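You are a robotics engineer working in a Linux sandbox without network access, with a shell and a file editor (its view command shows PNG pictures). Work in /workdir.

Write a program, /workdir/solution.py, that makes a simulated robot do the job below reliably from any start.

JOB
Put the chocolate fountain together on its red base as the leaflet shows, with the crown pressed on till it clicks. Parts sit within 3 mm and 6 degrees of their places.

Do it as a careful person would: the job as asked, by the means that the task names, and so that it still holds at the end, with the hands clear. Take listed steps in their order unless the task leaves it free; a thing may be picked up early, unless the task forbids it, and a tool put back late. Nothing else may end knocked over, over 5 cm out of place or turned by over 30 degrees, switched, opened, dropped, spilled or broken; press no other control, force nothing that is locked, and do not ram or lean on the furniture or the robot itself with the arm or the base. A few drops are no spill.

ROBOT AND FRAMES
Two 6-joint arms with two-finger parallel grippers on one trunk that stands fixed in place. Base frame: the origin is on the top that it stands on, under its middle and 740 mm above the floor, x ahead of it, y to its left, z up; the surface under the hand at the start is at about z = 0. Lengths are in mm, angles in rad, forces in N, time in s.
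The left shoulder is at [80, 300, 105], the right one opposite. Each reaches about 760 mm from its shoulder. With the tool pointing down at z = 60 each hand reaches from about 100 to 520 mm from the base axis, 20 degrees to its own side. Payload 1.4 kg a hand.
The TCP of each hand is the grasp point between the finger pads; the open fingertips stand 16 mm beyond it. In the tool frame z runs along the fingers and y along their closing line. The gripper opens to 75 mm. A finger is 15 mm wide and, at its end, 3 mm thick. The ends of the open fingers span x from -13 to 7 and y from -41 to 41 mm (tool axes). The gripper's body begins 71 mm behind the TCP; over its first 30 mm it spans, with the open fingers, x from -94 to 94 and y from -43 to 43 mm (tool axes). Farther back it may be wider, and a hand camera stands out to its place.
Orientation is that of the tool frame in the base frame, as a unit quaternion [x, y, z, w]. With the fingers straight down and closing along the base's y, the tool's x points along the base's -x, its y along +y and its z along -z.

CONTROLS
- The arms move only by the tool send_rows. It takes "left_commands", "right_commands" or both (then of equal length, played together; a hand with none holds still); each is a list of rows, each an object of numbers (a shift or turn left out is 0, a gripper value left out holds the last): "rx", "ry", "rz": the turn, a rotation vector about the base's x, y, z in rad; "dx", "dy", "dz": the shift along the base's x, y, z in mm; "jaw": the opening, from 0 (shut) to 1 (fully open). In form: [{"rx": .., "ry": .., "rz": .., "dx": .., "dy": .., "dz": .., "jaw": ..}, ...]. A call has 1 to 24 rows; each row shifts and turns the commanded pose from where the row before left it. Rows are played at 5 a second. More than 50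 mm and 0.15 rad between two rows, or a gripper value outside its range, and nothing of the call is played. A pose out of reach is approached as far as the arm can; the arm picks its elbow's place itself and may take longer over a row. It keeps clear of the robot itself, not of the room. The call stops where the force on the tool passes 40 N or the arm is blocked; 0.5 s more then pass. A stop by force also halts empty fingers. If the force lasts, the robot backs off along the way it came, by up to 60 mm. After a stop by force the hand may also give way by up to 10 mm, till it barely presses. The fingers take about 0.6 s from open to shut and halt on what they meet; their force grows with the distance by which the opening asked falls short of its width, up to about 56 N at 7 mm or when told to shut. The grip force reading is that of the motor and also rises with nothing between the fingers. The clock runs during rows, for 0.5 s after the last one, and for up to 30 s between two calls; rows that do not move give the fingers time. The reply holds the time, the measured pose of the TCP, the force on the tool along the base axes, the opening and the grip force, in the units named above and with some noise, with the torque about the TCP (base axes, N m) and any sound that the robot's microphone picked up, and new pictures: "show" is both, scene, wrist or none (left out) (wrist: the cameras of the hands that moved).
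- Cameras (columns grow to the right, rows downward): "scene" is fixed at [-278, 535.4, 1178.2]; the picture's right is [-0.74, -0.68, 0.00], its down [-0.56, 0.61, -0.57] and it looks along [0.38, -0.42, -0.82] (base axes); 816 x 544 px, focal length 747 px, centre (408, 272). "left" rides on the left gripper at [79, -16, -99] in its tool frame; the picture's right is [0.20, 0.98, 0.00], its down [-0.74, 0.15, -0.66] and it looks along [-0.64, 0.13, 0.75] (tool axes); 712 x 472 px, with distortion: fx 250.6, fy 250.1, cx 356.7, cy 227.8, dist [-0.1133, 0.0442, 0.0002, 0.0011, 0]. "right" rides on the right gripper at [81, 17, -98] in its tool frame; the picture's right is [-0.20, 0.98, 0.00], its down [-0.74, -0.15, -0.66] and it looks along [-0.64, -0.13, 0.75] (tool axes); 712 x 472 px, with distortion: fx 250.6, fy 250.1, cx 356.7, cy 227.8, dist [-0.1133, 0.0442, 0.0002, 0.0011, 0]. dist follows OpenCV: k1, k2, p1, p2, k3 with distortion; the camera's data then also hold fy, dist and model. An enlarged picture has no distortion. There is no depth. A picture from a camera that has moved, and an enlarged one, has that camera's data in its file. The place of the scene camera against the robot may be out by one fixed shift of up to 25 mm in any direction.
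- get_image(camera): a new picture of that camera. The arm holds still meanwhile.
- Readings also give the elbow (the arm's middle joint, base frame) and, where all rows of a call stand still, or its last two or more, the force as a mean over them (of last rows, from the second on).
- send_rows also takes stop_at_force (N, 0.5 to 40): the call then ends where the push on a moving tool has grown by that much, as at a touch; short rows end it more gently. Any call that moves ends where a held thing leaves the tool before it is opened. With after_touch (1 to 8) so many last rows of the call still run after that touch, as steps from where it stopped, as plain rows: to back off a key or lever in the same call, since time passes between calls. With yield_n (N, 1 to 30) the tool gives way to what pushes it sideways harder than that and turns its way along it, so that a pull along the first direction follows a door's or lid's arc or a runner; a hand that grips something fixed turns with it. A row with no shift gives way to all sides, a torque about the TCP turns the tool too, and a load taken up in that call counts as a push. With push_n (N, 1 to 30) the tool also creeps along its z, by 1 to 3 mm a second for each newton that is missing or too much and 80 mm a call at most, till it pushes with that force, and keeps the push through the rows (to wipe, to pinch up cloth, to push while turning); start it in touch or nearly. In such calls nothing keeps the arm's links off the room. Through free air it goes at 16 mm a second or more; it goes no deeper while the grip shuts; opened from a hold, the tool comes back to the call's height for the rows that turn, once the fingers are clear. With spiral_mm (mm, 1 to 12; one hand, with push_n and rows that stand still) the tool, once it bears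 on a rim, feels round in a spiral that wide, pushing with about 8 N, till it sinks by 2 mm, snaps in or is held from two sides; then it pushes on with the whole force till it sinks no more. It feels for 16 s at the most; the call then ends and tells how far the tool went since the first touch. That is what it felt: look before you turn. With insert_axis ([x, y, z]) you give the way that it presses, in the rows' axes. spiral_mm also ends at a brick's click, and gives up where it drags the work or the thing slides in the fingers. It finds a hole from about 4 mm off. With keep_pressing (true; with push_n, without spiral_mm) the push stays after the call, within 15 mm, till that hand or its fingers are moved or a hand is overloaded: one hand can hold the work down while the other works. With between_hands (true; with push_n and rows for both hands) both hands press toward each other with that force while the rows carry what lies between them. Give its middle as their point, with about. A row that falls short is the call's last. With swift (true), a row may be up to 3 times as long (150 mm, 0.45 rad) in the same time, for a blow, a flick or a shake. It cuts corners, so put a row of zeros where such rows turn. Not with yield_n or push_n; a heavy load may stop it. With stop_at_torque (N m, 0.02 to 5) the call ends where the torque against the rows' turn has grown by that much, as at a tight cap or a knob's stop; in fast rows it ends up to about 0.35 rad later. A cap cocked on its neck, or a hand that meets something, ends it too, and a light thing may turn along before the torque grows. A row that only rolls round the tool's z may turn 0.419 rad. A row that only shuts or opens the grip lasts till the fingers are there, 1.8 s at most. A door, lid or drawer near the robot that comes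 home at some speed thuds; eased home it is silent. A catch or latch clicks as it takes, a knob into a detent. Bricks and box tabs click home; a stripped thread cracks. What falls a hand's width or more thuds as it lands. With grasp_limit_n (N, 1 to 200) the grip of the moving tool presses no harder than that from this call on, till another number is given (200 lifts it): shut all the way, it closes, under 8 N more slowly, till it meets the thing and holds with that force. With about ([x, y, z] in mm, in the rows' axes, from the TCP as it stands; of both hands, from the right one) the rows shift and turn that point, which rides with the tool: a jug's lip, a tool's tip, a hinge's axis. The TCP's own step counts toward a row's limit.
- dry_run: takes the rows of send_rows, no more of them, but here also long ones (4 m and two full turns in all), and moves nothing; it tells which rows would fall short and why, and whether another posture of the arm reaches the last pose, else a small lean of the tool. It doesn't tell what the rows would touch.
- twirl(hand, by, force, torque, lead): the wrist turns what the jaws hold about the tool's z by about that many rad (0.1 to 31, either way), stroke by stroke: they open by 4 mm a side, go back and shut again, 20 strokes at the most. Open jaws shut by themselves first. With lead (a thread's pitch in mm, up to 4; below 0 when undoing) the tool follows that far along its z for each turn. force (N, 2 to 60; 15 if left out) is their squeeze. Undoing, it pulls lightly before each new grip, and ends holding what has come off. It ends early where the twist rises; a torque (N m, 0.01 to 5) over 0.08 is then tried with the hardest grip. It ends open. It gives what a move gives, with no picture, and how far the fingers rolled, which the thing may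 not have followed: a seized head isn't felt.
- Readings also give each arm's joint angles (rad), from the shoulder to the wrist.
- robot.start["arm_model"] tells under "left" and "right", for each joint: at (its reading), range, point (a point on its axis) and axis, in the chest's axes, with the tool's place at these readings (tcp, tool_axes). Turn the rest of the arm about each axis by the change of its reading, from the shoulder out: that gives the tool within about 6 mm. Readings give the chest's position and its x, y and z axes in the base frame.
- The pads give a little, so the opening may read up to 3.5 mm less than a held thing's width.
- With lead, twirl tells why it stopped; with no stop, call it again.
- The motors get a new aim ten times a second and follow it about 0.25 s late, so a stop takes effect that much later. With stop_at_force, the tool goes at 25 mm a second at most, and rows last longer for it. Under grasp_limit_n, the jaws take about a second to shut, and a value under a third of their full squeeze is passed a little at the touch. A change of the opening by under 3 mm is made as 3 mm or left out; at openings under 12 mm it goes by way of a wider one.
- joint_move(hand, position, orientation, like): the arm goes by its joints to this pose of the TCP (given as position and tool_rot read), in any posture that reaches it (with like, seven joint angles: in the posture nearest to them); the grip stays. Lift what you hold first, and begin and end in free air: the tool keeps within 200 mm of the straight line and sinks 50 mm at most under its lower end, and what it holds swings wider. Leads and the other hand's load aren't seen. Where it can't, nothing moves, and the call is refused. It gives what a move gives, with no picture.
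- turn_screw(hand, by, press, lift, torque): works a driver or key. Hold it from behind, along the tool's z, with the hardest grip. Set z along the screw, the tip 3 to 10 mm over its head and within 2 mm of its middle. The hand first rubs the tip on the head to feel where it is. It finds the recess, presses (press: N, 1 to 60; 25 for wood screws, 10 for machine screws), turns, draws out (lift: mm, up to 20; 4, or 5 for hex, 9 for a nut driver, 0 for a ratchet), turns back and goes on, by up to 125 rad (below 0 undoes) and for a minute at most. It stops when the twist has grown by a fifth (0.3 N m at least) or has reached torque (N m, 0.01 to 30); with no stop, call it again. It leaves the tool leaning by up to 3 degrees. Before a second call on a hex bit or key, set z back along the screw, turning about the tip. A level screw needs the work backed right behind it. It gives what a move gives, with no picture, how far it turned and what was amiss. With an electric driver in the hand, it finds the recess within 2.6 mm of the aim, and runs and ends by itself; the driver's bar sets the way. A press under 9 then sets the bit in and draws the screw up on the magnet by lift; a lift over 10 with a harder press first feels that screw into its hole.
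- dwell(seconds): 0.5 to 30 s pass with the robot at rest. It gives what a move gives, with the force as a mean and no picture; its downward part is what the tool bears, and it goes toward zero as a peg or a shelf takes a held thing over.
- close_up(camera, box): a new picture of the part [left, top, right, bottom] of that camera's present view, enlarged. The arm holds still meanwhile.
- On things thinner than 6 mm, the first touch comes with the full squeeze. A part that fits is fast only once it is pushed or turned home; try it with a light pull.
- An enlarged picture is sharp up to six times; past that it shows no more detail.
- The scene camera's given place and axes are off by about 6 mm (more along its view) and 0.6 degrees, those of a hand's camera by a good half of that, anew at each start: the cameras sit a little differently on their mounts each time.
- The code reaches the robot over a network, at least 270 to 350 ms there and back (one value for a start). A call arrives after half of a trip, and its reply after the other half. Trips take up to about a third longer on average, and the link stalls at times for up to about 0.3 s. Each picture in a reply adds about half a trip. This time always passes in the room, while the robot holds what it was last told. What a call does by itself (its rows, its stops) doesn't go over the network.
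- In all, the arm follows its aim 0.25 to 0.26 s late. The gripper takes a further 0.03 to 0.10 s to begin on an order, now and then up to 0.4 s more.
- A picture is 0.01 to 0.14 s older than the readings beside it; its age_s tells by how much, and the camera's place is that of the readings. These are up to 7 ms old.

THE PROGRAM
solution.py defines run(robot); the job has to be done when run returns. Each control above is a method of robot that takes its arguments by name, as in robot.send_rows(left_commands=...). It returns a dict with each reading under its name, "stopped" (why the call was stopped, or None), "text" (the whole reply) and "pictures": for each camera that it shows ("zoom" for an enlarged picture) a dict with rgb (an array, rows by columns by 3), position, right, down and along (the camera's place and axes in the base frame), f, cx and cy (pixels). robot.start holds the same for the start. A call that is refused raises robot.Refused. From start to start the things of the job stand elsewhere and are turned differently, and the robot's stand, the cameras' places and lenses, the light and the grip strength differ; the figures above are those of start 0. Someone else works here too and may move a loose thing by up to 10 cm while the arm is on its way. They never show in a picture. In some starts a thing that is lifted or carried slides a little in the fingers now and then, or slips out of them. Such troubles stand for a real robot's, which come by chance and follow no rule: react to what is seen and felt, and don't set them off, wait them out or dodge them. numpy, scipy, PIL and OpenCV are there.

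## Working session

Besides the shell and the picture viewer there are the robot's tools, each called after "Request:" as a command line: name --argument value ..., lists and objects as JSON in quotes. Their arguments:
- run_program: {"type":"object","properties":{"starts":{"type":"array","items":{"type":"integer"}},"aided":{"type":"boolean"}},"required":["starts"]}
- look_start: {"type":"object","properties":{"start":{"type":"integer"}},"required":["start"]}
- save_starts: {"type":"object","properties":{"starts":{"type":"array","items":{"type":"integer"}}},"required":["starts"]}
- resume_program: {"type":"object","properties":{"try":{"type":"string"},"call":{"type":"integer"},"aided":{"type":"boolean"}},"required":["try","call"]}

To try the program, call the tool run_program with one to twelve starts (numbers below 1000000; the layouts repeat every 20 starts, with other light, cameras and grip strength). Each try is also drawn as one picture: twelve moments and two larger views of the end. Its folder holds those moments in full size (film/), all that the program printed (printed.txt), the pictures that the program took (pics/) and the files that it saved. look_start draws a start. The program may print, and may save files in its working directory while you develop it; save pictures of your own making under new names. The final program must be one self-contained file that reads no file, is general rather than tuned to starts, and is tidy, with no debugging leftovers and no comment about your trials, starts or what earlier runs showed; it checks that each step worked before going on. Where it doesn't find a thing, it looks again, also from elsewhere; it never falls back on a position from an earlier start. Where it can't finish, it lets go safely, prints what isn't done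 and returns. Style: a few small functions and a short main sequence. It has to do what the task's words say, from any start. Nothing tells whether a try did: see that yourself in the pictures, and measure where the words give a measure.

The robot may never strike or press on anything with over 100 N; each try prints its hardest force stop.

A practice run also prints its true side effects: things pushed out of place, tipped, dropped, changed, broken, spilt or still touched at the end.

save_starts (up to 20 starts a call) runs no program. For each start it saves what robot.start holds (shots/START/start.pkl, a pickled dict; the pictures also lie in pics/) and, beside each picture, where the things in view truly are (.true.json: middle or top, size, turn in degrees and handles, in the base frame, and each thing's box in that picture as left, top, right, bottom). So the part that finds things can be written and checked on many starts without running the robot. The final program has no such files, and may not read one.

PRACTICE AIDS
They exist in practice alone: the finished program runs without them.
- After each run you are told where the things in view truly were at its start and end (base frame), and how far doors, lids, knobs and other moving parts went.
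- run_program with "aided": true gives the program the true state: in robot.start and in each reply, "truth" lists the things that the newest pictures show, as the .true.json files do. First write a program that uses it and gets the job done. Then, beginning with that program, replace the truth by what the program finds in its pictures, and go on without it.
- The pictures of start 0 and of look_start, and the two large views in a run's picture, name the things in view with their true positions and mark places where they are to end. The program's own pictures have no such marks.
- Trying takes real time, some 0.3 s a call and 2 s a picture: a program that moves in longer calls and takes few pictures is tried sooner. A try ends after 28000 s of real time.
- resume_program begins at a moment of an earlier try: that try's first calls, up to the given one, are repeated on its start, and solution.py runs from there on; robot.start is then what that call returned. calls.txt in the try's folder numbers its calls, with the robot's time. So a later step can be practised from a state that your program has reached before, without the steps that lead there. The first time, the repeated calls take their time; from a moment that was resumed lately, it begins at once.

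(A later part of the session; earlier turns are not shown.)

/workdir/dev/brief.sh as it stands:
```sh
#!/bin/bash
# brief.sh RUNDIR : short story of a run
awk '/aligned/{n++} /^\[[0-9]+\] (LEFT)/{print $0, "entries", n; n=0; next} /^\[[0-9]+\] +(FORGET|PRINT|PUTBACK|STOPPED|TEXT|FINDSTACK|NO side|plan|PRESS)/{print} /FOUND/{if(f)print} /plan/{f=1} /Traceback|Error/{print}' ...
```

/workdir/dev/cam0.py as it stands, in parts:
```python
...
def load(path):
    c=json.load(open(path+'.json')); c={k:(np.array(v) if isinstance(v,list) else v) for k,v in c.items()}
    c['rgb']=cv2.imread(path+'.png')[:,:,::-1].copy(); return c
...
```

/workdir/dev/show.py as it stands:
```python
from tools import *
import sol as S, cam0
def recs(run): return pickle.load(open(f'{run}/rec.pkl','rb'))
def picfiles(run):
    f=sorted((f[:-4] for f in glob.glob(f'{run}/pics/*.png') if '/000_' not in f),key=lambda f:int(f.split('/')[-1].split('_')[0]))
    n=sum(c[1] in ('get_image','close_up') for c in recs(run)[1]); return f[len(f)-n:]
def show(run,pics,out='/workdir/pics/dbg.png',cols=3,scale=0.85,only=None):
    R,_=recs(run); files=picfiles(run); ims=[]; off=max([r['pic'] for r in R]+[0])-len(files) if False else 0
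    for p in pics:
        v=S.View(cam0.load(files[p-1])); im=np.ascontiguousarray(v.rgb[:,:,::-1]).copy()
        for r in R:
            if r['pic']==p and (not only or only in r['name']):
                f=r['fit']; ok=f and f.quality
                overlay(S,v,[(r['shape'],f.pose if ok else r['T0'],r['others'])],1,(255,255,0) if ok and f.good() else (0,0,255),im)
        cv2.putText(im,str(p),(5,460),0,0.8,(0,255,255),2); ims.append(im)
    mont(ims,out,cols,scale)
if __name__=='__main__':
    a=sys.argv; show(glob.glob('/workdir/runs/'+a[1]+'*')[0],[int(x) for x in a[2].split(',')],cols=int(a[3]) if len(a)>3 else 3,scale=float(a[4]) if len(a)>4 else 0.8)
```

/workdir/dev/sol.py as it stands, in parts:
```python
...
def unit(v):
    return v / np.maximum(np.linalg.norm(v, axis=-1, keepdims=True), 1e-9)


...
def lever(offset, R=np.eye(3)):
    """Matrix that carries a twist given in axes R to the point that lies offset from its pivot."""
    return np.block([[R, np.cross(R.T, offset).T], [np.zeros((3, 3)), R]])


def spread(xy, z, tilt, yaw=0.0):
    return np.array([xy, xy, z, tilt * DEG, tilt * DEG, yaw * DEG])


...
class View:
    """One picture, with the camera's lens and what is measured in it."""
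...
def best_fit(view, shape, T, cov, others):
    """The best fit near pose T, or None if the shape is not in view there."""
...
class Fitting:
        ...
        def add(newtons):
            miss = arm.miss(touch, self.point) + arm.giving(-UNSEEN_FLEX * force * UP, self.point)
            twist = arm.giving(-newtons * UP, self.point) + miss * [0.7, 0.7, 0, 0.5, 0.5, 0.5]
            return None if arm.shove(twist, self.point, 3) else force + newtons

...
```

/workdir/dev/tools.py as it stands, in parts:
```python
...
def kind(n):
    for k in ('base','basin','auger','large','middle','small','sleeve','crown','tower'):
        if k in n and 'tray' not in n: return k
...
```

Request:
run_program --starts '[406,415,210,507,517,518,502,513,505,501,506,509]'

```text
start 406: the program ran to its end; ended at 1165 s after 754 calls; force stops 0; side effects: none; picture: runs/020_start406/film.png
truly, at the start (base frame, mm): red fountain base middle [290.0, -50.0, 54.0], turned -90.0 degrees; steel fountain basin middle [307.0, 195.0, 24.0], turned 179.0 degrees; white spiral auger middle [375.0, -290.0, 88.0], turned 180.0 degrees; cream fountain tower middle [375.0, -213.0, 100.0], turned -180.0 degrees; large steel tier middle [260.0, -403.0, 22.0], turned -180.0 degrees; red spacer sleeve middle [375.0, -365.0, 20.0], turned -180.0 degrees; middle steel tier middle [258.0, -250.0, 22.0], turned -180.0 degrees; red spacer sleeve middle [375.0, -438.0, 20.0], turned 180.0 degrees; small steel tier middle [365.0, 354.0, 22.0], turned 179.0 degrees; cream fountain crown middle [250.0, 356.0, 20.0], turned 179.0 degrees; brown basin tray middle [308.0, 255.0, 7.0], turned 179.0 degrees; brown tower tray middle [300.0, -325.0, 12.0], turned -180.0 degrees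; fountain leaflet middle [569.0, 29.0, 133.0], turned -95.0 degrees
truly, at the end (base frame, mm): red fountain base middle [290.0, -50.0, 54.0], turned -90.0 degrees; steel fountain basin middle [290.0, -51.0, 89.0], turned 136.0 degrees; cream fountain tower middle [290.0, -51.0, 169.0], turned -178.0 degrees; large steel tier middle [289.0, -51.0, 138.0], turned -175.0 degrees; middle steel tier middle [289.0, -52.0, 184.0], turned -106.0 degrees; small steel tier middle [290.0, -51.0, 230.0], turned 79.0 degrees; cream fountain crown middle [290.0, -51.0, 264.0], turned 68.0 degrees; brown tower tray middle [300.0, -325.0, 12.0], turned 180.0 degrees; brown basin tray middle [308.0, 255.0, 7.0], turned 179.0 degrees
[284] the large tier slipped out of the fingers
[754] The fountain is put together.
real 1808 cpu 123 pics 184

start 415: the program ran to its end; ended at 1187 s after 741 calls; force stops 0; side effects: none; picture: runs/020_start415/film.png
truly, at the start (base frame, mm): red fountain base middle [290.0, 100.0, 54.0], turned -90.0 degrees; steel fountain basin middle [300.0, 315.0, 24.0], turned 180.0 degrees; white spiral auger middle [375.0, -140.0, 88.0], turned 180.0 degrees; cream fountain tower middle [375.0, -63.0, 100.0], turned -180.0 degrees; large steel tier middle [260.0, -253.0, 22.0], turned -180.0 degrees; red spacer sleeve middle [375.0, -215.0, 20.0], turned -180.0 degrees; middle steel tier middle [258.0, -100.0, 22.0], turned -180.0 degrees; red spacer sleeve middle [375.0, -288.0, 20.0], turned 180.0 degrees; small steel tier middle [355.0, 475.0, 22.0], turned -180.0 degrees; cream fountain crown middle [240.0, 475.0, 20.0], turned 180.0 degrees; brown basin tray middle [300.0, 375.0, 7.0], turned -180.0 degrees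; fountain leaflet middle [572.0, 191.0, 133.0], turned -96.0 degrees; brown tower tray middle [300.0, -175.0, 12.0], turned -180.0 degrees; folded red t-shirt middle [492.0, -356.0, -215.0], turned -91.0 degrees; folded grey jeans middle [217.0, -354.0, -212.0], turned -91.0 degrees
truly, at the end (base frame, mm): red fountain base middle [290.0, 100.0, 54.0], turned -90.0 degrees; steel fountain basin middle [290.0, 101.0, 89.0], turned 84.0 degrees; cream fountain tower middle [289.0, 101.0, 169.0], turned 131.0 degrees; large steel tier middle [290.0, 101.0, 138.0], turned 168.0 degrees; middle steel tier middle [290.0, 102.0, 184.0], turned 179.0 degrees; small steel tier middle [290.0, 102.0, 230.0], turned 95.0 degrees; cream fountain crown middle [289.0, 101.0, 264.0], turned 112.0 degrees; brown basin tray middle [300.0, 375.0, 7.0], turned 180.0 degrees; brown tower tray middle [300.0, -175.0, 12.0], turned 180.0 degrees; fountain leaflet middle [572.0, 191.0, 133.0], turned -96.0 degrees
truly, parts that move: pizza box right front ear turns from 90 (shut) to 0 (open) degrees: -0 at the start, -0 to -0 on the way, -0 at the end; pizza box front wall turns from 90 (shut) to 0 (open) degrees: -0 at the start, -0 to -0 on the way, -0 at the end; pizza box wall top turns from 90 (shut) to 0 (open) degrees: -0 at the start, -0 to -0 on the way, -0 at the end
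[741] The fountain is put together.
real 1804 cpu 114 pics 169

start 210: the program ran to its end; ended at 1080 s after 688 calls; force stops 0; side effects: none; picture: runs/020_start210/film.png
truly, at the start (base frame, mm): red fountain base middle [290.0, -50.0, 54.0], turned -90.0 degrees; steel fountain basin middle [312.0, 222.0, 24.0], turned 180.0 degrees; white spiral auger middle [375.0, -290.0, 88.0], turned 180.0 degrees; cream fountain tower middle [375.0, -213.0, 100.0], turned -180.0 degrees; large steel tier middle [260.0, -403.0, 22.0], turned -180.0 degrees; red spacer sleeve middle [375.0, -365.0, 20.0], turned -180.0 degrees; middle steel tier middle [258.0, -250.0, 22.0], turned -180.0 degrees; red spacer sleeve middle [375.0, -438.0, 20.0], turned 180.0 degrees; small steel tier middle [369.0, 381.0, 22.0], turned 180.0 degrees; cream fountain crown middle [254.0, 382.0, 20.0], turned 180.0 degrees; brown basin tray middle [313.0, 282.0, 7.0], turned 180.0 degrees; brown tower tray middle [300.0, -325.0, 12.0], turned -180.0 degrees; fountain leaflet middle [569.0, 17.0, 133.0], turned -86.0 degrees
truly, at the end (base frame, mm): red fountain base middle [290.0, -50.0, 54.0], turned -90.0 degrees; steel fountain basin middle [290.0, -51.0, 89.0], turned 119.0 degrees; cream fountain tower middle [289.0, -51.0, 169.0], turned -179.0 degrees; large steel tier middle [289.0, -51.0, 138.0], turned -153.0 degrees; middle steel tier middle [289.0, -51.0, 184.0], turned -113.0 degrees; small steel tier middle [290.0, -51.0, 230.0], turned 84.0 degrees; cream fountain crown middle [289.0, -51.0, 264.0], turned 58.0 degrees; brown tower tray middle [300.0, -325.0, 12.0], turned 180.0 degrees; brown basin tray middle [313.0, 282.0, 7.0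], turned 180.0 degrees
[688] The fountain is put together.
real 1638 cpu 120 pics 175

start 507: the program ran to its end; ended at 1193 s after 798 calls; force stops 0; side effects: none; picture: runs/020_start507/film.png
truly, at the start (base frame, mm): red fountain base middle [290.0, 150.0, 54.0], turned -90.0 degrees; steel fountain basin middle [307.0, 397.0, 24.0], turned 178.0 degrees; white spiral auger middle [375.0, -90.0, 88.0], turned 180.0 degrees; cream fountain tower middle [375.0, -13.0, 100.0], turned -180.0 degrees; large steel tier middle [260.0, -203.0, 22.0], turned -180.0 degrees; red spacer sleeve middle [375.0, -165.0, 20.0], turned -180.0 degrees; middle steel tier middle [258.0, -50.0, 22.0], turned -180.0 degrees; red spacer sleeve middle [375.0, -238.0, 20.0], turned 180.0 degrees; small steel tier middle [369.0, 554.0, 22.0], turned 178.0 degrees; cream fountain crown middle [254.0, 559.0, 20.0], turned 178.0 degrees; fountain leaflet middle [583.0, 219.0, 133.0], turned -88.0 degrees; brown basin tray middle [309.0, 457.0, 7.0], turned 178.0 degrees; brown tower tray middle [300.0, -125.0, 12.0], turned -180.0 degrees
truly, at the end (base frame, mm): red fountain base middle [290.0, 150.0, 54.0], turned -90.0 degrees; steel fountain basin middle [289.0, 150.0, 89.0], turned 111.0 degrees; cream fountain tower middle [289.0, 150.0, 169.0], turned 122.0 degrees; large steel tier middle [289.0, 151.0, 138.0], turned -102.0 degrees; red spacer sleeve middle [289.0, 151.0, 170.0], turned -159.0 degrees; middle steel tier middle [289.0, 151.0, 184.0], turned 179.0 degrees; red spacer sleeve middle [289.0, 151.0, 216.0], turned -154.0 degrees; small steel tier middle [288.0, 150.0, 230.0], turned 93.0 degrees; cream fountain crown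 middle [289.0, 150.0, 264.0], turned 90.0 degrees; brown basin tray middle [309.0, 457.0, 7.0], turned 178.0 degrees; brown tower tray middle [300.0, -125.0, 12.0], turned -180.0 degrees; fountain leaflet middle [583.0, 219.0, 133.0], turned -88.0 degrees
[798] Not in place: auger
real 1905 cpu 123 pics 189

start 517: the program ran to its end; ended at 1138 s after 762 calls; force stops 0; side effects: none; picture: runs/020_start517/film.png
truly, at the start (base frame, mm): red fountain base middle [290.0, 150.0, 54.0], turned -90.0 degrees; steel fountain basin middle [301.0, 428.0, 24.0], turned -180.0 degrees; white spiral auger middle [375.0, -90.0, 88.0], turned 180.0 degrees; cream fountain tower middle [375.0, -13.0, 100.0], turned -180.0 degrees; large steel tier middle [260.0, -203.0, 22.0], turned -180.0 degrees; red spacer sleeve middle [375.0, -165.0, 20.0], turned -180.0 degrees; middle steel tier middle [258.0, -50.0, 22.0], turned -180.0 degrees; red spacer sleeve middle [375.0, -238.0, 20.0], turned 180.0 degrees; small steel tier middle [355.0, 589.0, 22.0], turned -180.0 degrees; cream fountain crown middle [240.0, 588.0, 20.0], turned -180.0 degrees; fountain leaflet middle [579.0, 197.0, 133.0], turned -83.0 degrees; brown tower tray middle [300.0, -125.0, 12.0], turned -180.0 degrees; brown basin tray middle [301.0, 488.0, 7.0], turned -180.0 degrees
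truly, at the end (base frame, mm): red fountain base middle [290.0, 150.0, 54.0], turned -90.0 degrees; steel fountain basin middle [289.0, 150.0, 89.0], turned 144.0 degrees; cream fountain tower middle [289.0, 151.0, 169.0], turned 174.0 degrees; large steel tier middle [288.0, 151.0, 138.0], turned -144.0 degrees; middle steel tier middle [288.0, 151.0, 184.0], turned -163.0 degrees; small steel tier middle [288.0, 150.0, 230.0], turned 103.0 degrees; cream fountain crown middle [289.0, 151.0, 264.0], turned 91.0 degrees; brown basin tray middle [301.0, 488.0, 7.0], turned -180.0 degrees; brown tower tray middle [300.0, -125.0, 12.0], turned -180.0 degrees
[762] The fountain is put together.
real 1786 cpu 116 pics 179

start 518: the program ran to its end; ended at 1116 s after 724 calls; force stops 0; side effects: none; picture: runs/020_start518/film.png
truly, at the start (base frame, mm): red fountain base middle [290.0, 150.0, 54.0], turned -90.0 degrees; steel fountain basin middle [307.0, 372.0, 24.0], turned 180.0 degrees; white spiral auger middle [375.0, -90.0, 88.0], turned 180.0 degrees; cream fountain tower middle [375.0, -13.0, 100.0], turned -180.0 degrees; large steel tier middle [260.0, -203.0, 22.0], turned -180.0 degrees; red spacer sleeve middle [375.0, -165.0, 20.0], turned -180.0 degrees; middle steel tier middle [258.0, -50.0, 22.0], turned -180.0 degrees; red spacer sleeve middle [375.0, -238.0, 20.0], turned 180.0 degrees; small steel tier middle [362.0, 532.0, 22.0], turned 180.0 degrees; cream fountain crown middle [247.0, 532.0, 20.0], turned 180.0 degrees; brown basin tray middle [307.0, 432.0, 7.0], turned 180.0 degrees; fountain leaflet middle [591.0, 207.0, 133.0], turned -94.0 degrees; brown tower tray middle [300.0, -125.0, 12.0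], turned -180.0 degrees
truly, at the end (base frame, mm): red fountain base middle [290.0, 150.0, 54.0], turned -90.0 degrees; steel fountain basin middle [290.0, 150.0, 89.0], turned 79.0 degrees; white spiral auger middle [290.0, 150.0, 173.0], turned -148.0 degrees; cream fountain tower middle [289.0, 150.0, 169.0], turned 125.0 degrees; large steel tier middle [289.0, 150.0, 138.0], turned -102.0 degrees; middle steel tier middle [289.0, 150.0, 184.0], turned -168.0 degrees; small steel tier middle [289.0, 150.0, 230.0], turned 109.0 degrees; cream fountain crown middle [289.0, 150.0, 264.0], turned 97.0 degrees; brown basin tray middle [307.0, 432.0, 7.0], turned 180.0 degrees; brown tower tray middle [300.0, -125.0, 12.0], turned -180.0 degrees
[724] The fountain is put together.
real 1724 cpu 120 pics 176

start 502: the program ran to its end; ended at 1127 s after 687 calls; force stops 0; side effects: none; picture: runs/020_start502/film.png
truly, at the start (base frame, mm): red fountain base middle [290.0, 200.0, 54.0], turned -90.0 degrees; steel fountain basin middle [332.0, 430.0, 24.0], turned -173.0 degrees; white spiral auger middle [375.0, -40.0, 88.0], turned 180.0 degrees; cream fountain tower middle [375.0, 37.0, 100.0], turned -180.0 degrees; large steel tier middle [260.0, -153.0, 22.0], turned -180.0 degrees; red spacer sleeve middle [375.0, -115.0, 20.0], turned -180.0 degrees; middle steel tier middle [258.0, 0.0, 22.0], turned -180.0 degrees; red spacer sleeve middle [375.0, -188.0, 20.0], turned 180.0 degrees; small steel tier middle [368.0, 596.0, 22.0], turned -173.0 degrees; cream fountain crown middle [253.0, 582.0, 20.0], turned -173.0 degrees; fountain leaflet middle [583.0, 175.0, 133.0], turned -90.0 degrees; brown basin tray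 middle [325.0, 490.0, 7.0], turned -173.0 degrees; brown tower tray middle [300.0, -75.0, 12.0], turned -180.0 degrees
truly, at the end (base frame, mm): red fountain base middle [290.0, 200.0, 54.0], turned -90.0 degrees; steel fountain basin middle [291.0, 200.0, 89.0], turned 169.0 degrees; white spiral auger middle [289.0, 200.0, 173.0], turned -142.0 degrees; cream fountain tower middle [291.0, 199.0, 169.0], turned 134.0 degrees; large steel tier middle [291.0, 199.0, 138.0], turned 171.0 degrees; middle steel tier middle [291.0, 199.0, 184.0], turned -148.0 degrees; small steel tier middle [291.0, 199.0, 230.0], turned 130.0 degrees; cream fountain crown middle [291.0, 199.0, 264.0], turned 109.0 degrees; brown basin tray middle [325.0, 490.0, 7.0], turned -173.0 degrees
[615] the crown is not where it was
[687] The fountain is put together.
real 1735 cpu 109 pics 169

start 513: the program ran to its end; ended at 1156 s after 750 calls; force stops 0; side effects: none; picture: runs/020_start513/film.png
truly, at the start (base frame, mm): red fountain base middle [290.0, 200.0, 54.0], turned -90.0 degrees; steel fountain basin middle [337.0, 452.0, 24.0], turned -171.0 degrees; white spiral auger middle [375.0, -40.0, 88.0], turned 180.0 degrees; cream fountain tower middle [375.0, 37.0, 100.0], turned -180.0 degrees; large steel tier middle [260.0, -153.0, 22.0], turned -180.0 degrees; red spacer sleeve middle [375.0, -115.0, 20.0], turned -180.0 degrees; middle steel tier middle [258.0, 0.0, 22.0], turned -180.0 degrees; red spacer sleeve middle [375.0, -188.0, 20.0], turned 180.0 degrees; small steel tier middle [366.0, 619.0, 22.0], turned -171.0 degrees; cream fountain crown middle [253.0, 601.0, 20.0], turned -171.0 degrees; fountain leaflet middle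 [586.0, 154.0, 133.0], turned -90.0 degrees; brown basin tray middle [328.0, 511.0, 7.0], turned -171.0 degrees; brown tower tray middle [300.0, -75.0, 12.0], turned -180.0 degrees
truly, at the end (base frame, mm): red fountain base middle [290.0, 200.0, 54.0], turned -90.0 degrees; steel fountain basin middle [290.0, 201.0, 89.0], turned 106.0 degrees; cream fountain tower middle [289.0, 201.0, 169.0], turned 137.0 degrees; large steel tier middle [289.0, 201.0, 138.0], turned 171.0 degrees; middle steel tier middle [289.0, 202.0, 184.0], turned -178.0 degrees; small steel tier middle [289.0, 201.0, 230.0], turned 98.0 degrees; cream fountain crown middle [289.0, 201.0, 264.0], turned 108.0 degrees; brown basin tray middle [328.0, 511.0, 7.0], turned -171.0 degrees
[750] The fountain is put together.
real 1868 cpu 118 pics 179

start 505: the program ran to its end; ended at 1167 s after 729 calls; force stops 0; side effects: none; picture: runs/020_start505/film.png
truly, at the start (base frame, mm): red fountain base middle [290.0, 150.0, 54.0], turned -90.0 degrees; steel fountain basin middle [300.0, 365.0, 24.0], turned 180.0 degrees; white spiral auger middle [375.0, -90.0, 88.0], turned 180.0 degrees; cream fountain tower middle [375.0, -13.0, 100.0], turned -180.0 degrees; large steel tier middle [260.0, -203.0, 22.0], turned -180.0 degrees; red spacer sleeve middle [375.0, -165.0, 20.0], turned -180.0 degrees; middle steel tier middle [258.0, -50.0, 22.0], turned -180.0 degrees; red spacer sleeve middle [375.0, -238.0, 20.0], turned 180.0 degrees; small steel tier middle [355.0, 525.0, 22.0], turned -180.0 degrees; cream fountain crown middle [240.0, 525.0, 20.0], turned 180.0 degrees; brown basin tray middle [300.0, 425.0, 7.0], turned -180.0 degrees; fountain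 leaflet middle [558.0, 132.0, 133.0], turned -90.0 degrees; brown tower tray middle [300.0, -125.0, 12.0], turned -180.0 degrees; folded red t-shirt middle [496.0, -299.0, -195.0], turned -89.0 degrees; folded red t-shirt middle [492.0, -306.0, -215.0], turned -91.0 degrees; folded grey jeans middle [222.0, -302.0, -186.0], turned -89.0 degrees
truly, at the end (base frame, mm): red fountain base middle [290.0, 150.0, 54.0], turned -90.0 degrees; steel fountain basin middle [289.0, 150.0, 89.0], turned 82.0 degrees; cream fountain tower middle [289.0, 150.0, 169.0], turned 124.0 degrees; large steel tier middle [289.0, 151.0, 138.0], turned -169.0 degrees; middle steel tier middle [289.0, 150.0, 184.0], turned -170.0 degrees; small steel tier middle [289.0, 150.0, 230.0], turned 106.0 degrees; cream fountain crown middle [289.0, 150.0, 264.0], turned 95.0 degrees; brown basin tray middle [300.0, 425.0, 7.0], turned -180.0 degrees; brown tower tray middle [300.0, -125.0, 12.0], turned -180.0 degrees
[729] The fountain is put together.
real 1687 cpu 117 pics 172

start 501: the program ran to its end; ended at 1042 s after 678 calls; force stops 0; side effects: none; picture: runs/020_start501/film.png
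truly, at the start (base frame, mm): red fountain base middle [290.0, -50.0, 54.0], turned -90.0 degrees; steel fountain basin middle [308.0, 178.0, 24.0], turned 178.0 degrees; white spiral auger middle [375.0, -290.0, 88.0], turned 180.0 degrees; cream fountain tower middle [375.0, -213.0, 100.0], turned -180.0 degrees; large steel tier middle [260.0, -403.0, 22.0], turned -180.0 degrees; red spacer sleeve middle [375.0, -365.0, 20.0], turned -180.0 degrees; middle steel tier middle [258.0, -250.0, 22.0], turned -180.0 degrees; red spacer sleeve middle [375.0, -438.0, 20.0], turned 180.0 degrees; small steel tier middle [368.0, 336.0, 22.0], turned 178.0 degrees; cream fountain crown middle [253.0, 339.0, 20.0], turned 178.0 degrees; brown tower tray middle [300.0, -325.0, 12.0], turned -180.0 degrees; brown basin tray middle [310.0, 238.0, 7.0], turned 178.0 degrees; fountain leaflet middle [565.0, -101.0, 133.0], turned -94.0 degrees; yellow t-shirt middle [345.0, 245.0, -223.0], its own corners (two of the hem, then the upper outer ends) [[140.0, 396.0, -223.0], [140.0, 94.0, -222.0], [446.0, 15.0, -222.0], [446.0, 475.0, -222.0]], the middle of its top edge [525.0, 245.0, -223.0], 100% lying open
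truly, at the end (base frame, mm): red fountain base middle [290.0, -50.0, 54.0], turned -90.0 degrees; steel fountain basin middle [289.0, -50.0, 89.0], turned 148.0 degrees; cream fountain tower middle [289.0, -51.0, 169.0], turned -178.0 degrees; middle steel tier middle [289.0, -50.0, 184.0], turned -107.0 degrees; small steel tier middle [288.0, -51.0, 230.0], turned 80.0 degrees; cream fountain crown middle [289.0, -51.0, 264.0], turned 73.0 degrees; brown tower tray middle [300.0, -325.0, 12.0], turned -180.0 degrees; brown basin tray middle [310.0, 237.0, 7.0], turned 178.0 degrees
[678] The fountain is put together.
real 1656 cpu 116 pics 170

start 506: the program ran to its end; ended at 1048 s after 674 calls; force stops 0; side effects: none; picture: runs/020_start506/film.png
truly, at the start (base frame, mm): red fountain base middle [290.0, -50.0, 54.0], turned -90.0 degrees; steel fountain basin middle [307.0, 195.0, 24.0], turned 179.0 degrees; white spiral auger middle [375.0, -290.0, 88.0], turned 180.0 degrees; cream fountain tower middle [375.0, -213.0, 100.0], turned -180.0 degrees; large steel tier middle [260.0, -403.0, 22.0], turned -180.0 degrees; red spacer sleeve middle [375.0, -365.0, 20.0], turned -180.0 degrees; middle steel tier middle [258.0, -250.0, 22.0], turned -180.0 degrees; red spacer sleeve middle [375.0, -438.0, 20.0], turned 180.0 degrees; small steel tier middle [365.0, 354.0, 22.0], turned 179.0 degrees; cream fountain crown middle [250.0, 356.0, 20.0], turned 179.0 degrees; brown basin tray middle [308.0, 255.0, 7.0], turned 179.0 degrees; brown tower tray middle [300.0, -325.0, 12.0], turned -180.0 degrees; fountain leaflet middle [569.0, 29.0, 133.0], turned -95.0 degrees; folded red t-shirt middle [496.0, -499.0, -195.0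], turned -89.0 degrees; folded red t-shirt middle [492.0, -506.0, -215.0], turned -91.0 degrees; folded grey jeans middle [222.0, -502.0, -186.0], turned -89.0 degrees
truly, at the end (base frame, mm): red fountain base middle [290.0, -50.0, 54.0], turned -90.0 degrees; steel fountain basin middle [289.0, -50.0, 89.0], turned 136.0 degrees; cream fountain tower middle [289.0, -50.0, 169.0], turned -177.0 degrees; large steel tier middle [289.0, -50.0, 138.0], turned -166.0 degrees; middle steel tier middle [289.0, -50.0, 184.0], turned -106.0 degrees; small steel tier middle [290.0, -49.0, 230.0], turned 82.0 degrees; cream fountain crown middle [289.0, -50.0, 264.0], turned 68.0 degrees; brown tower tray middle [300.0, -325.0, 12.0], turned 180.0 degrees; brown basin tray middle [308.0, 255.0, 7.0], turned 179.0 degrees
[674] The fountain is put together.
real 1622 cpu 114 pics 167

start 509: the program ran to its end; ended at 1056 s after 700 calls; force stops 0; side effects: none; picture: runs/020_start509/film.png
truly, at the start (base frame, mm): red fountain base middle [290.0, -50.0, 54.0], turned -90.0 degrees; steel fountain basin middle [304.0, 180.0, 24.0], turned 179.0 degrees; white spiral auger middle [375.0, -290.0, 88.0], turned 180.0 degrees; cream fountain tower middle [375.0, -213.0, 100.0], turned -180.0 degrees; large steel tier middle [260.0, -403.0, 22.0], turned -180.0 degrees; red spacer sleeve middle [375.0, -365.0, 20.0], turned -180.0 degrees; middle steel tier middle [258.0, -250.0, 22.0], turned -180.0 degrees; red spacer sleeve middle [375.0, -438.0, 20.0], turned 180.0 degrees; small steel tier middle [361.0, 339.0, 22.0], turned 179.0 degrees; cream fountain crown middle [246.0, 341.0, 20.0], turned 179.0 degrees; brown basin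 tray middle [304.0, 240.0, 7.0], turned 179.0 degrees; brown tower tray middle [300.0, -325.0, 12.0], turned -180.0 degrees; fountain leaflet middle [594.0, -19.0, 133.0], turned -90.0 degrees
truly, at the end (base frame, mm): red fountain base middle [290.0, -50.0, 54.0], turned -90.0 degrees; steel fountain basin middle [290.0, -50.0, 89.0], turned 128.0 degrees; cream fountain tower middle [290.0, -49.0, 169.0], turned -178.0 degrees; large steel tier middle [291.0, -49.0, 138.0], turned -154.0 degrees; middle steel tier middle [291.0, -49.0, 184.0], turned 173.0 degrees; small steel tier middle [290.0, -49.0, 230.0], turned 82.0 degrees; cream fountain crown middle [290.0, -49.0, 264.0], turned 69.0 degrees; brown tower tray middle [300.0, -325.0, 12.0], turned 180.0 degrees; brown basin tray middle [304.0, 240.0, 7.0], turned 179.0 degrees
[700] The fountain is put together.
real 1658 cpu 119 pics 169
```

```bash
cd /workdir/dev; ./brief.sh ../runs/020_start507 170; grep -n "auger" ../runs/020_start507/log.txt | tail -32 | cut -c1-175
```

```text
[31] plan basin left [ 42.    1.3 -64.6] [298.5 393.1   5.1]
[104] LEFT basin True rel [ 0.2  0.2 69.1] tilt [ 0.3 -0.3] world [281.2 147.4  69.2] [0.1 0.4] entries 1
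[104] plan auger right [36.  34.1 63.7] [367.5 -91.7   5.2]
[169] LEFT auger True rel [ 0.  -0.3 90.3] tilt [0.1 0. ] world [281.7 147.3  90.6] [ 0.1 -0.1] entries 1
[169] plan tower left [ 29.   -5.7 -64.6] [366.9 -14.8   4.7]
[288] LEFT tower True rel [ 0.6  0.  73.6] tilt [ 0.3 -0.4] world [281.4 149.5  74. ] [0.2 0.3] entries 2
[288] plan large tier right [ 33.  -14.1  63.8] [ 253.2 -206.1    5. ]
[368] LEFT large tier True rel [ 0.2 -0.4 47. ] tilt [ 0.2 -0.1] world [282.  149.  120.7] [0.3 0.2] entries 1
[368] plan first sleeve left [ 37.  -76.6 -54.3] [ 368.3 -167.2    4.6]
[504] LEFT first sleeve True rel [ 0.   0.3 80.4] tilt [-0.2  0.2] world [281.4 149.7 154. ] [ 0.4 -0.4] entries 3
[504] plan middle tier left [ 37.  -41.6 -44.2] [250.5 -51.8   5.2]
[574] LEFT middle tier True rel [ 0.6  0.1 92.9] tilt [-0.1  0. ] world [280.6 150.6 166.4] [0.3 0.1] entries 1
[574] plan second sleeve left [ 41.  -60.3 -34.4] [ 369.3 -241.1    4.8]
[646] LEFT second sleeve True rel [  0.    0.  127.3] tilt [0.6 0.5] world [282.1 149.9 200.6] [0.1 0.7] entries 1
[646] plan small tier left [ 37.   40.  -44.1] [359.9 551.9   5.1]
[714] LEFT small tier True rel [ -0.5   0.6 139.1] tilt [0.1 0.1] world [280.6 148.8 212.5] [0.1 0.2] entries 1
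[714] plan crown left [ 52.   54.2 -34.4] [245.3 557.2   5.1]
[786] TEXT heard: snap
[788]   PRESS None h 175.2 off [-6.3 -0.4] tilt [1.2 0.1] lag [13.4  0.3  7.4] F [1.8 0.  3.1]
[792] LEFT crown True rel [  0.3  -0.3 175.4] tilt [0.2 0. ] world [281.8 148.4 248.7] [0.3 0.3] entries 1
[798] PRINT Not in place: auger
271:[138]     fit p41 r auger* q0.34 n66 t0.94 s1 sh0.76 ok d [ 0.7  0.3 -0.5  0.3  0.1 -0.6] sd [1.3 0.5 1.2] at [279.8 149.8 155.6]
272:[138]     fit p41 r auger* q0.33 n64 t0.93 s1 sh0.76 ok d [ 0.7  0.4 -0.5  0.7  0.3 -1.7] sd [ 1.6  1.1 15.1] at [279.7 150.  155.6]
276:[139]     fit p42 l auger* q0.48 n42 t1.00 s2 sh0.46 ok d [ 0.5 -1.   0.2 -0.1 -0.   0.4] sd [1.6 0.9 0.7] at [279.9 148.8 156.2]
277:[139]     fit p42 l auger* q0.50 n43 t1.00 s0 sh0.45 ok d [-0.4 -0.7  0.5 -0.2 -0.2  3.6] sd [ 1.9  1.4 16.8] at [279.3 149.5 156.5]
283:[141]     fit p43 l auger* q0.48 n53 t0.73 s3 sh0.46 ok d [ 0.  -0.5 -0.5 -0.  -0.1  0.9] sd [1.5 0.7 0.5] at [282.2 146.7 155.9]
284:[141]     fit p43 l auger* q0.51 n56 t0.77 s1 sh0.46 ok d [-0.3 -0.3 -0.2  0.5  0.6  9.1] sd [ 1.9  1.3 16.8] at [282.  147.  156.2]
291:[148]     fit p44 r auger* q0.31 n61 t0.93 s1 sh0.76 ok d [ 1.  -0.2 -0.5 -0.1 -0.2 -0.1] sd [1.2 0.5 1.2] at [281.6 146.5 110.5]
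292:[148]     fit p44 r auger* q0.30 n60 t0.93 s1 sh0.76 ok d [ 1.3 -0.2 -0.6 -0.2 -0.3 -2.7] sd [ 1.6  1.1 15. ] at [281.8 146.7 110.3]
296:[149]     fit p45 l auger* q0.58 n65 t0.91 s2 sh0.56 ok d [ 0.8  0.1 -0.9 -0.3  0.1 -0.8] sd [1.5 0.9 0.9] at [281.8 145.5 110.2]
297:[149]     fit p45 l auger* q0.57 n62 t0.91 s0 sh0.56 ok d [ 0.6  0.1 -0.8 -0.3  0.2 -0.4] sd [ 1.9  1.4 16.8] at [281.7 145.7 110.2]
313:[160]     fit p46 r auger* q0.29 n58 t0.94 s1 sh0.76 BAD d [ 0.6  0.2 -0.3  0.1 -0.2  0.2] sd [1.2 0.5 1.2] at [281.8 147.3  98.2]
314:[160]     fit p46 r auger* q0.28 n53 t0.93 s3 sh0.76 BAD d [  1.7   0.   -0.8   0.1   2.2 -10. ] sd [ 1.6  1.1 15. ] at [282.5 148.   97.7]
315:[160]     fit p46 r auger* q0.29 n58 t0.94 s1 sh0.76 BAD d [ 0.6  0.2 -0.3  0.1 -0.2  0.2] sd [1.2 0.5 1.2] at [281.8 147.3  98.2]
316:[160]     fit p46 r auger* q0.28 n54 t0.93 s0 sh0.76 BAD d [ 1.4 -0.  -0.8 -0.   2.5 -9.7] sd [6.1 6.  8.1] at [282.4 147.8  97.6]
320:[161]     fit p47 l auger* q0.55 n63 t0.90 s1 sh0.55 ok d [ 1.1 -0.5 -0.5 -0.1 -0.  -0.8] sd [1.6 0.9 1.3] at [282.2 145.6  98. ]
321:[161]     fit p47 l auger* q0.52 n59 t0.88 s0 sh0.55 ok d [ 0.  -0.1  0.1  0.   0.2  5.5] sd [ 1.9  1.4 16.8] at [281.6 146.5  98.6]
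334:[168]     fit p48 l auger q0.48 n75 t0.94 s1 sh0.72 ok d [ 1.1 -0.  -0.3 -0.   0.1 -1.4] sd [1.5 0.8 3.1] at [282.4 146.4  90. ]
338:[169]     fit p49 r auger q0.32 n62 t0.97 s1 sh0.81 ok d [ 1.   0.3 -0.4  0.1 -0.1  0.7] sd [1.5 0.5 0.9] at [282.1 148.2  90.1]
339:[169] LEFT auger True rel [ 0.  -0.3 90.3] tilt [0.1 0. ] world [281.7 147.3  90.6] [ 0.1 -0.1]
348:[177]     fit p50 l auger q0.28 n7 t1.00 s2 sh0.23 BAD d [ 1.1  1.5 -0.1 -0.  -0.   0.1] sd [1.1 1.2 0.4] at [282.9 148.9  90.4]
368:[202]     fit p55 r auger q0.20 n14 t0.99 s1 sh0.68 BAD d [ 1.4  0.8 -0.9 -0.  -0.  -0.3] sd [1.9 0.9 1.2] at [282.1 149.1  89.7]
373:[207]     fit p58 r auger q0.36 n48 t0.99 s1 sh0.67 ok d [ 1.8  0.9 -1.  -0.1 -0.  -0.3] sd [1.7 0.8 1. ] at [282.5 149.5  89.6]
389:[218]     fit p60 r auger q0.24 n19 t0.99 s1 sh0.41 BAD d [ 1.1  0.4 -0.6 -0.1 -0.1  0.1] sd [1.6 0.7 0.9] at [281.1 149.7  90. ]
396:[222]     fit p62 r auger q0.22 n17 t0.99 s1 sh0.42 BAD d [ 0.2  0.3  0.1 -0.1  0.   0. ] sd [1.6 0.7 0.9] at [280.1 149.3  90.7]
403:[225]     fit p64 r auger q0.21 n17 t0.99 s1 sh0.42 BAD d [ 0.3  0.4  0.1 -0.   0.  -0. ] sd [1.6 0.7 0.9] at [280.1 149.3  90.6]
424:[241]     fit p66 r auger q0.21 n20 t0.99 s1 sh0.51 BAD d [ 0.5  0.4  0.  -0.  -0.   0. ] sd [1.5 0.7 0.9] at [281.  149.6  90.6]
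427:[242]     fit p67 r auger q0.24 n29 t0.99 s0 sh0.59 BAD d [ 0.7  0.4 -0.3 -0.   0.   0.1] sd [1.5 0.7 0.9] at [281.2 149.7  90.3]
431:[242]     fit p67 r auger q0.25 n29 t0.99 s0 sh0.59 BAD d [ 0.6  0.4 -0.2 -0.   0.   0.1] sd [1.5 0.7 0.9] at [281.2 149.7  90.3]
432:[242]     fit p67 r auger q0.34 n33 t0.99 s2 sh0.51 ok d [ 6.8  2.4 -2.4 -2.8  1.4 -1.4] sd [6.2 6.  8. ] at [286.4 153.5  88.2]
444:[253]     fit p68 l auger q0.21 n4 t1.00 s1 sh0.06 BAD d [-0.2 -0.7 -1.7 -0.1  0.2  0.1] sd [1.4 2.2 1.8] at [285.4 152.9  86.8]
507:[288]     fit p77 l auger q0.34 n20 t1.00 s8 sh0.26 ok d [-1.4  4.  -1.   1.5 -0.1 -5.5] sd [1.5 1.9 1.1] at [289.2 156.7  87.5]
1215:[798] PRINT Not in place: auger
```

```bash
cd /workdir/dev; for r in 406 415 210 517 518 502 513 505 501 506 509; do echo "== $r"; ./brief.sh ../runs/020_start$r 400 | grep -v "plan\|PRESS\|snap" | sed -e 's/rel.*entries/entries/' | awk '/LEFT/{if($NF>1+($3=="tower")||$0~/False/)print; next}{print}' | cut -c1-170; done
```

```text
== 406
[283] STOPPED stopped in row 6 (right hand): the held thing left the tool; the commanded pose is now the measured one
[283] TEXT stopped in row 6 (right hand): the held thing left the tool; the commanded pose is now the measured one
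[284] PRINT the large tier slipped out of the fingers
[286] FORGET large tier [ 245.  -421.9   98. ]
[300] FOUND large tier [ 262.5 -411.4    5.1]
[754] PRINT The fountain is put together.
== 415
[66] STOPPED stopped in row 24 (right hand): the arm was blocked; the commanded pose is now the measured one
[68] STOPPED stopped in row 1 (right hand): the arm was blocked; the commanded pose is now the measured one
[134] STOPPED stopped in row 24 (right hand): the arm was blocked; the commanded pose is now the measured one
[136] STOPPED stopped in row 1 (right hand): the arm was blocked; the commanded pose is now the measured one
[205] STOPPED stopped in row 24 (right hand): the arm was blocked; the commanded pose is now the measured one
[207] STOPPED stopped in row 2 (right hand): the arm was blocked; the commanded pose is now the measured one
[308] STOPPED stopped in row 24 (right hand): the arm was blocked; the commanded pose is now the measured one
[310] STOPPED stopped in row 2 (right hand): the arm was blocked; the commanded pose is now the measured one
[389] STOPPED stopped in row 24 (right hand): the arm was blocked; the commanded pose is now the measured one
[391] STOPPED stopped in row 1 (right hand): the arm was blocked; the commanded pose is now the measured one
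[464] STOPPED stopped in row 24 (right hand): the arm was blocked; the commanded pose is now the measured one
[466] STOPPED stopped in row 1 (right hand): the arm was blocked; the commanded pose is now the measured one
[620] STOPPED stopped in row 24 (right hand): the arm was blocked; the commanded pose is now the measured one
[622] STOPPED stopped in row 1 (right hand): the arm was blocked; the commanded pose is now the measured one
[694] STOPPED stopped in row 24 (right hand): the arm was blocked; the commanded pose is now the measured one
[696] STOPPED stopped in row 1 (right hand): the arm was blocked; the commanded pose is now the measured one
[741] PRINT The fountain is put together.
== 210
[688] PRINT The fountain is put together.
== 517
[460] LEFT first sleeve True entries 2
[762] PRINT The fountain is put together.
== 518
[41] FORGET crown [239.9 533.6   5. ]
[108] FOUND crown [240.2 533.9   4.7]
[724] PRINT The fountain is put together.
== 502
[614] FORGET crown [258.1 582.6   5. ]
[615] PRINT the crown is not where it was
[619] FOUND crown [328.2 525.5   4.6]
[687] PRINT The fountain is put together.
== 513
[750] PRINT The fountain is put together.
== 505
[654] LEFT small tier True entries 2
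[729] PRINT The fountain is put together.
== 501
[678] PRINT The fountain is put together.
== 506
[674] PRINT The fountain is put together.
== 509
[700] PRINT The fountain is put together.
```

```bash
cd /workdir/dev; python3 show.py 020_start507 44,49,55,58,60,67 3 0.8
```

```text
(no output)
```

View /workdir/pics/dbg.png

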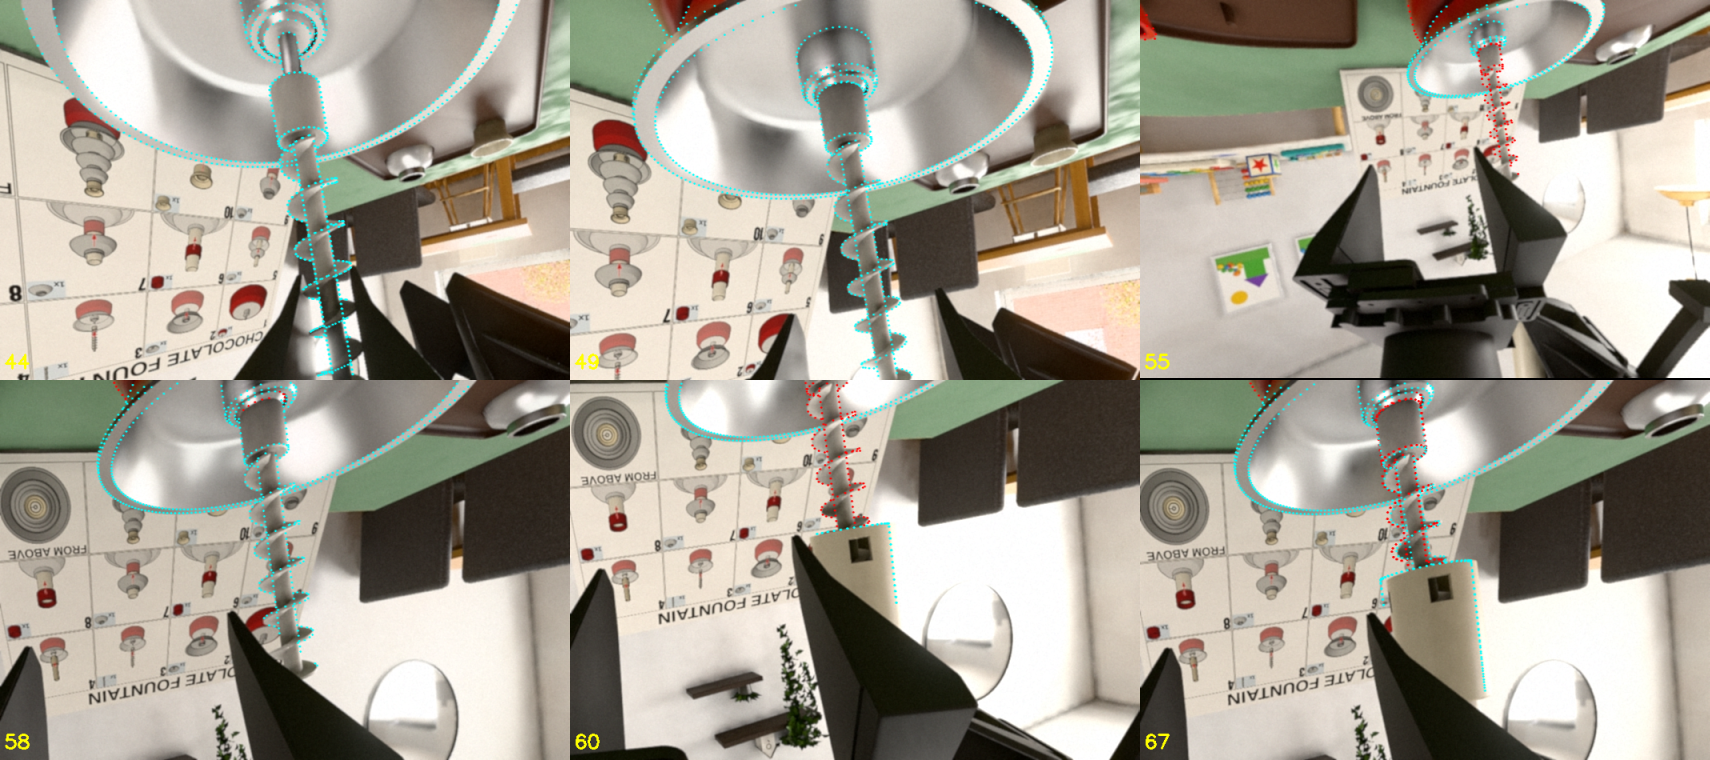

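```bash
cd /workdir/dev; cat > t_false.py <<'E'
import pickle, glob, sys, numpy as np, collections
sys.path.insert(0,'/workdir/dev')
import sol as S, cam0, show
g=np.random.default_rng(0); Q=collections.defaultdict(list)
for run in sorted(sum((glob.glob('/workdir/runs/'+p) for p in sys.argv[1:]),[])):
    if run.endswith('019_start406'): continue
    R,C=show.recs(run); files=show.picfiles(run); done=set(); kind={c[0]:c[1] for c in C}
    for r in R:
        f=r['fit']
        if r['name']!='auger' or not f or not f.quality or r['pic'] in done or f.share<0.4 or r['cov'][0,0]>60: continue
        done.add(r['pic']); key=(kind[r['call']],)
        if f.support/f.quality<40: continue
        Q[key+('true',)].append(f.quality)
        if g.random()>0.6: continue
        v=S.View(cam0.load(files[r['pic']-1])); T=r['T0'].copy()
        side=S.unit(np.cross(T[:3,2],T[:3,3])); T[:3,3]+=side*g.choice([-1,1])*g.uniform(40,55)
        for name,sig in (('tight',np.zeros(6)),('wide',S.spread(10,1,0.5,25))):
            root=S.lever(np.zeros(3),T[:3,:3])*sig
            h=S.best_fit(v,S.AUGER,T,r['cov']+root@root.T,r['others'])
            if h and h.quality and h.support>8 and h.surprise<40 and np.linalg.norm((h.pose-r['T0'])[:3,3]@side)>15: Q[key+('false '+name,)].append(h.quality)
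            else: Q[key+('false '+name,)].append(0)
for k in sorted(Q): print(k,len(Q[k]),np.percentile(Q[k],[0,1,5,50,90,95,99,100]).round(2).tolist())
E
(python3 t_false.py '017_*' '018_*' > /tmp/f1.txt 2>&1 &); python3 t_false.py '019_*' '020_*'; sleep 25; cat /tmp/f1.txt
```

```text
('close_up', 'false tight') 238 [0.0, 0.0, 0.0, 0.07, 0.11, 0.12, 0.15, 0.19]
('close_up', 'false wide') 238 [0.0, 0.0, 0.0, 0.08, 0.14, 0.17, 0.24, 0.42]
('close_up', 'true') 384 [0.21, 0.24, 0.36, 0.5, 0.61, 0.65, 0.69, 0.71]
('get_image', 'false tight') 56 [0.0, 0.0, 0.0, 0.0, 0.0, 0.03, 0.21, 0.29]
('get_image', 'false wide') 56 [0.0, 0.0, 0.0, 0.0, 0.13, 0.27, 0.32, 0.32]
('get_image', 'true') 109 [0.18, 0.19, 0.26, 0.35, 0.44, 0.46, 0.49, 0.49]
('close_up', 'false tight') 228 [0.0, 0.0, 0.0, 0.07, 0.11, 0.13, 0.14, 0.17]
('close_up', 'false wide') 228 [0.0, 0.0, 0.0, 0.09, 0.14, 0.16, 0.25, 0.33]
('close_up', 'true') 386 [0.28, 0.31, 0.4, 0.52, 0.64, 0.67, 0.71, 0.72]
('get_image', 'false tight') 70 [0.0, 0.0, 0.0, 0.0, 0.1, 0.13, 0.16, 0.19]
('get_image', 'false wide') 70 [0.0, 0.0, 0.0, 0.0, 0.14, 0.15, 0.22, 0.33]
('get_image', 'true') 118 [0.23, 0.25, 0.28, 0.38, 0.45, 0.46, 0.47, 0.48]
```

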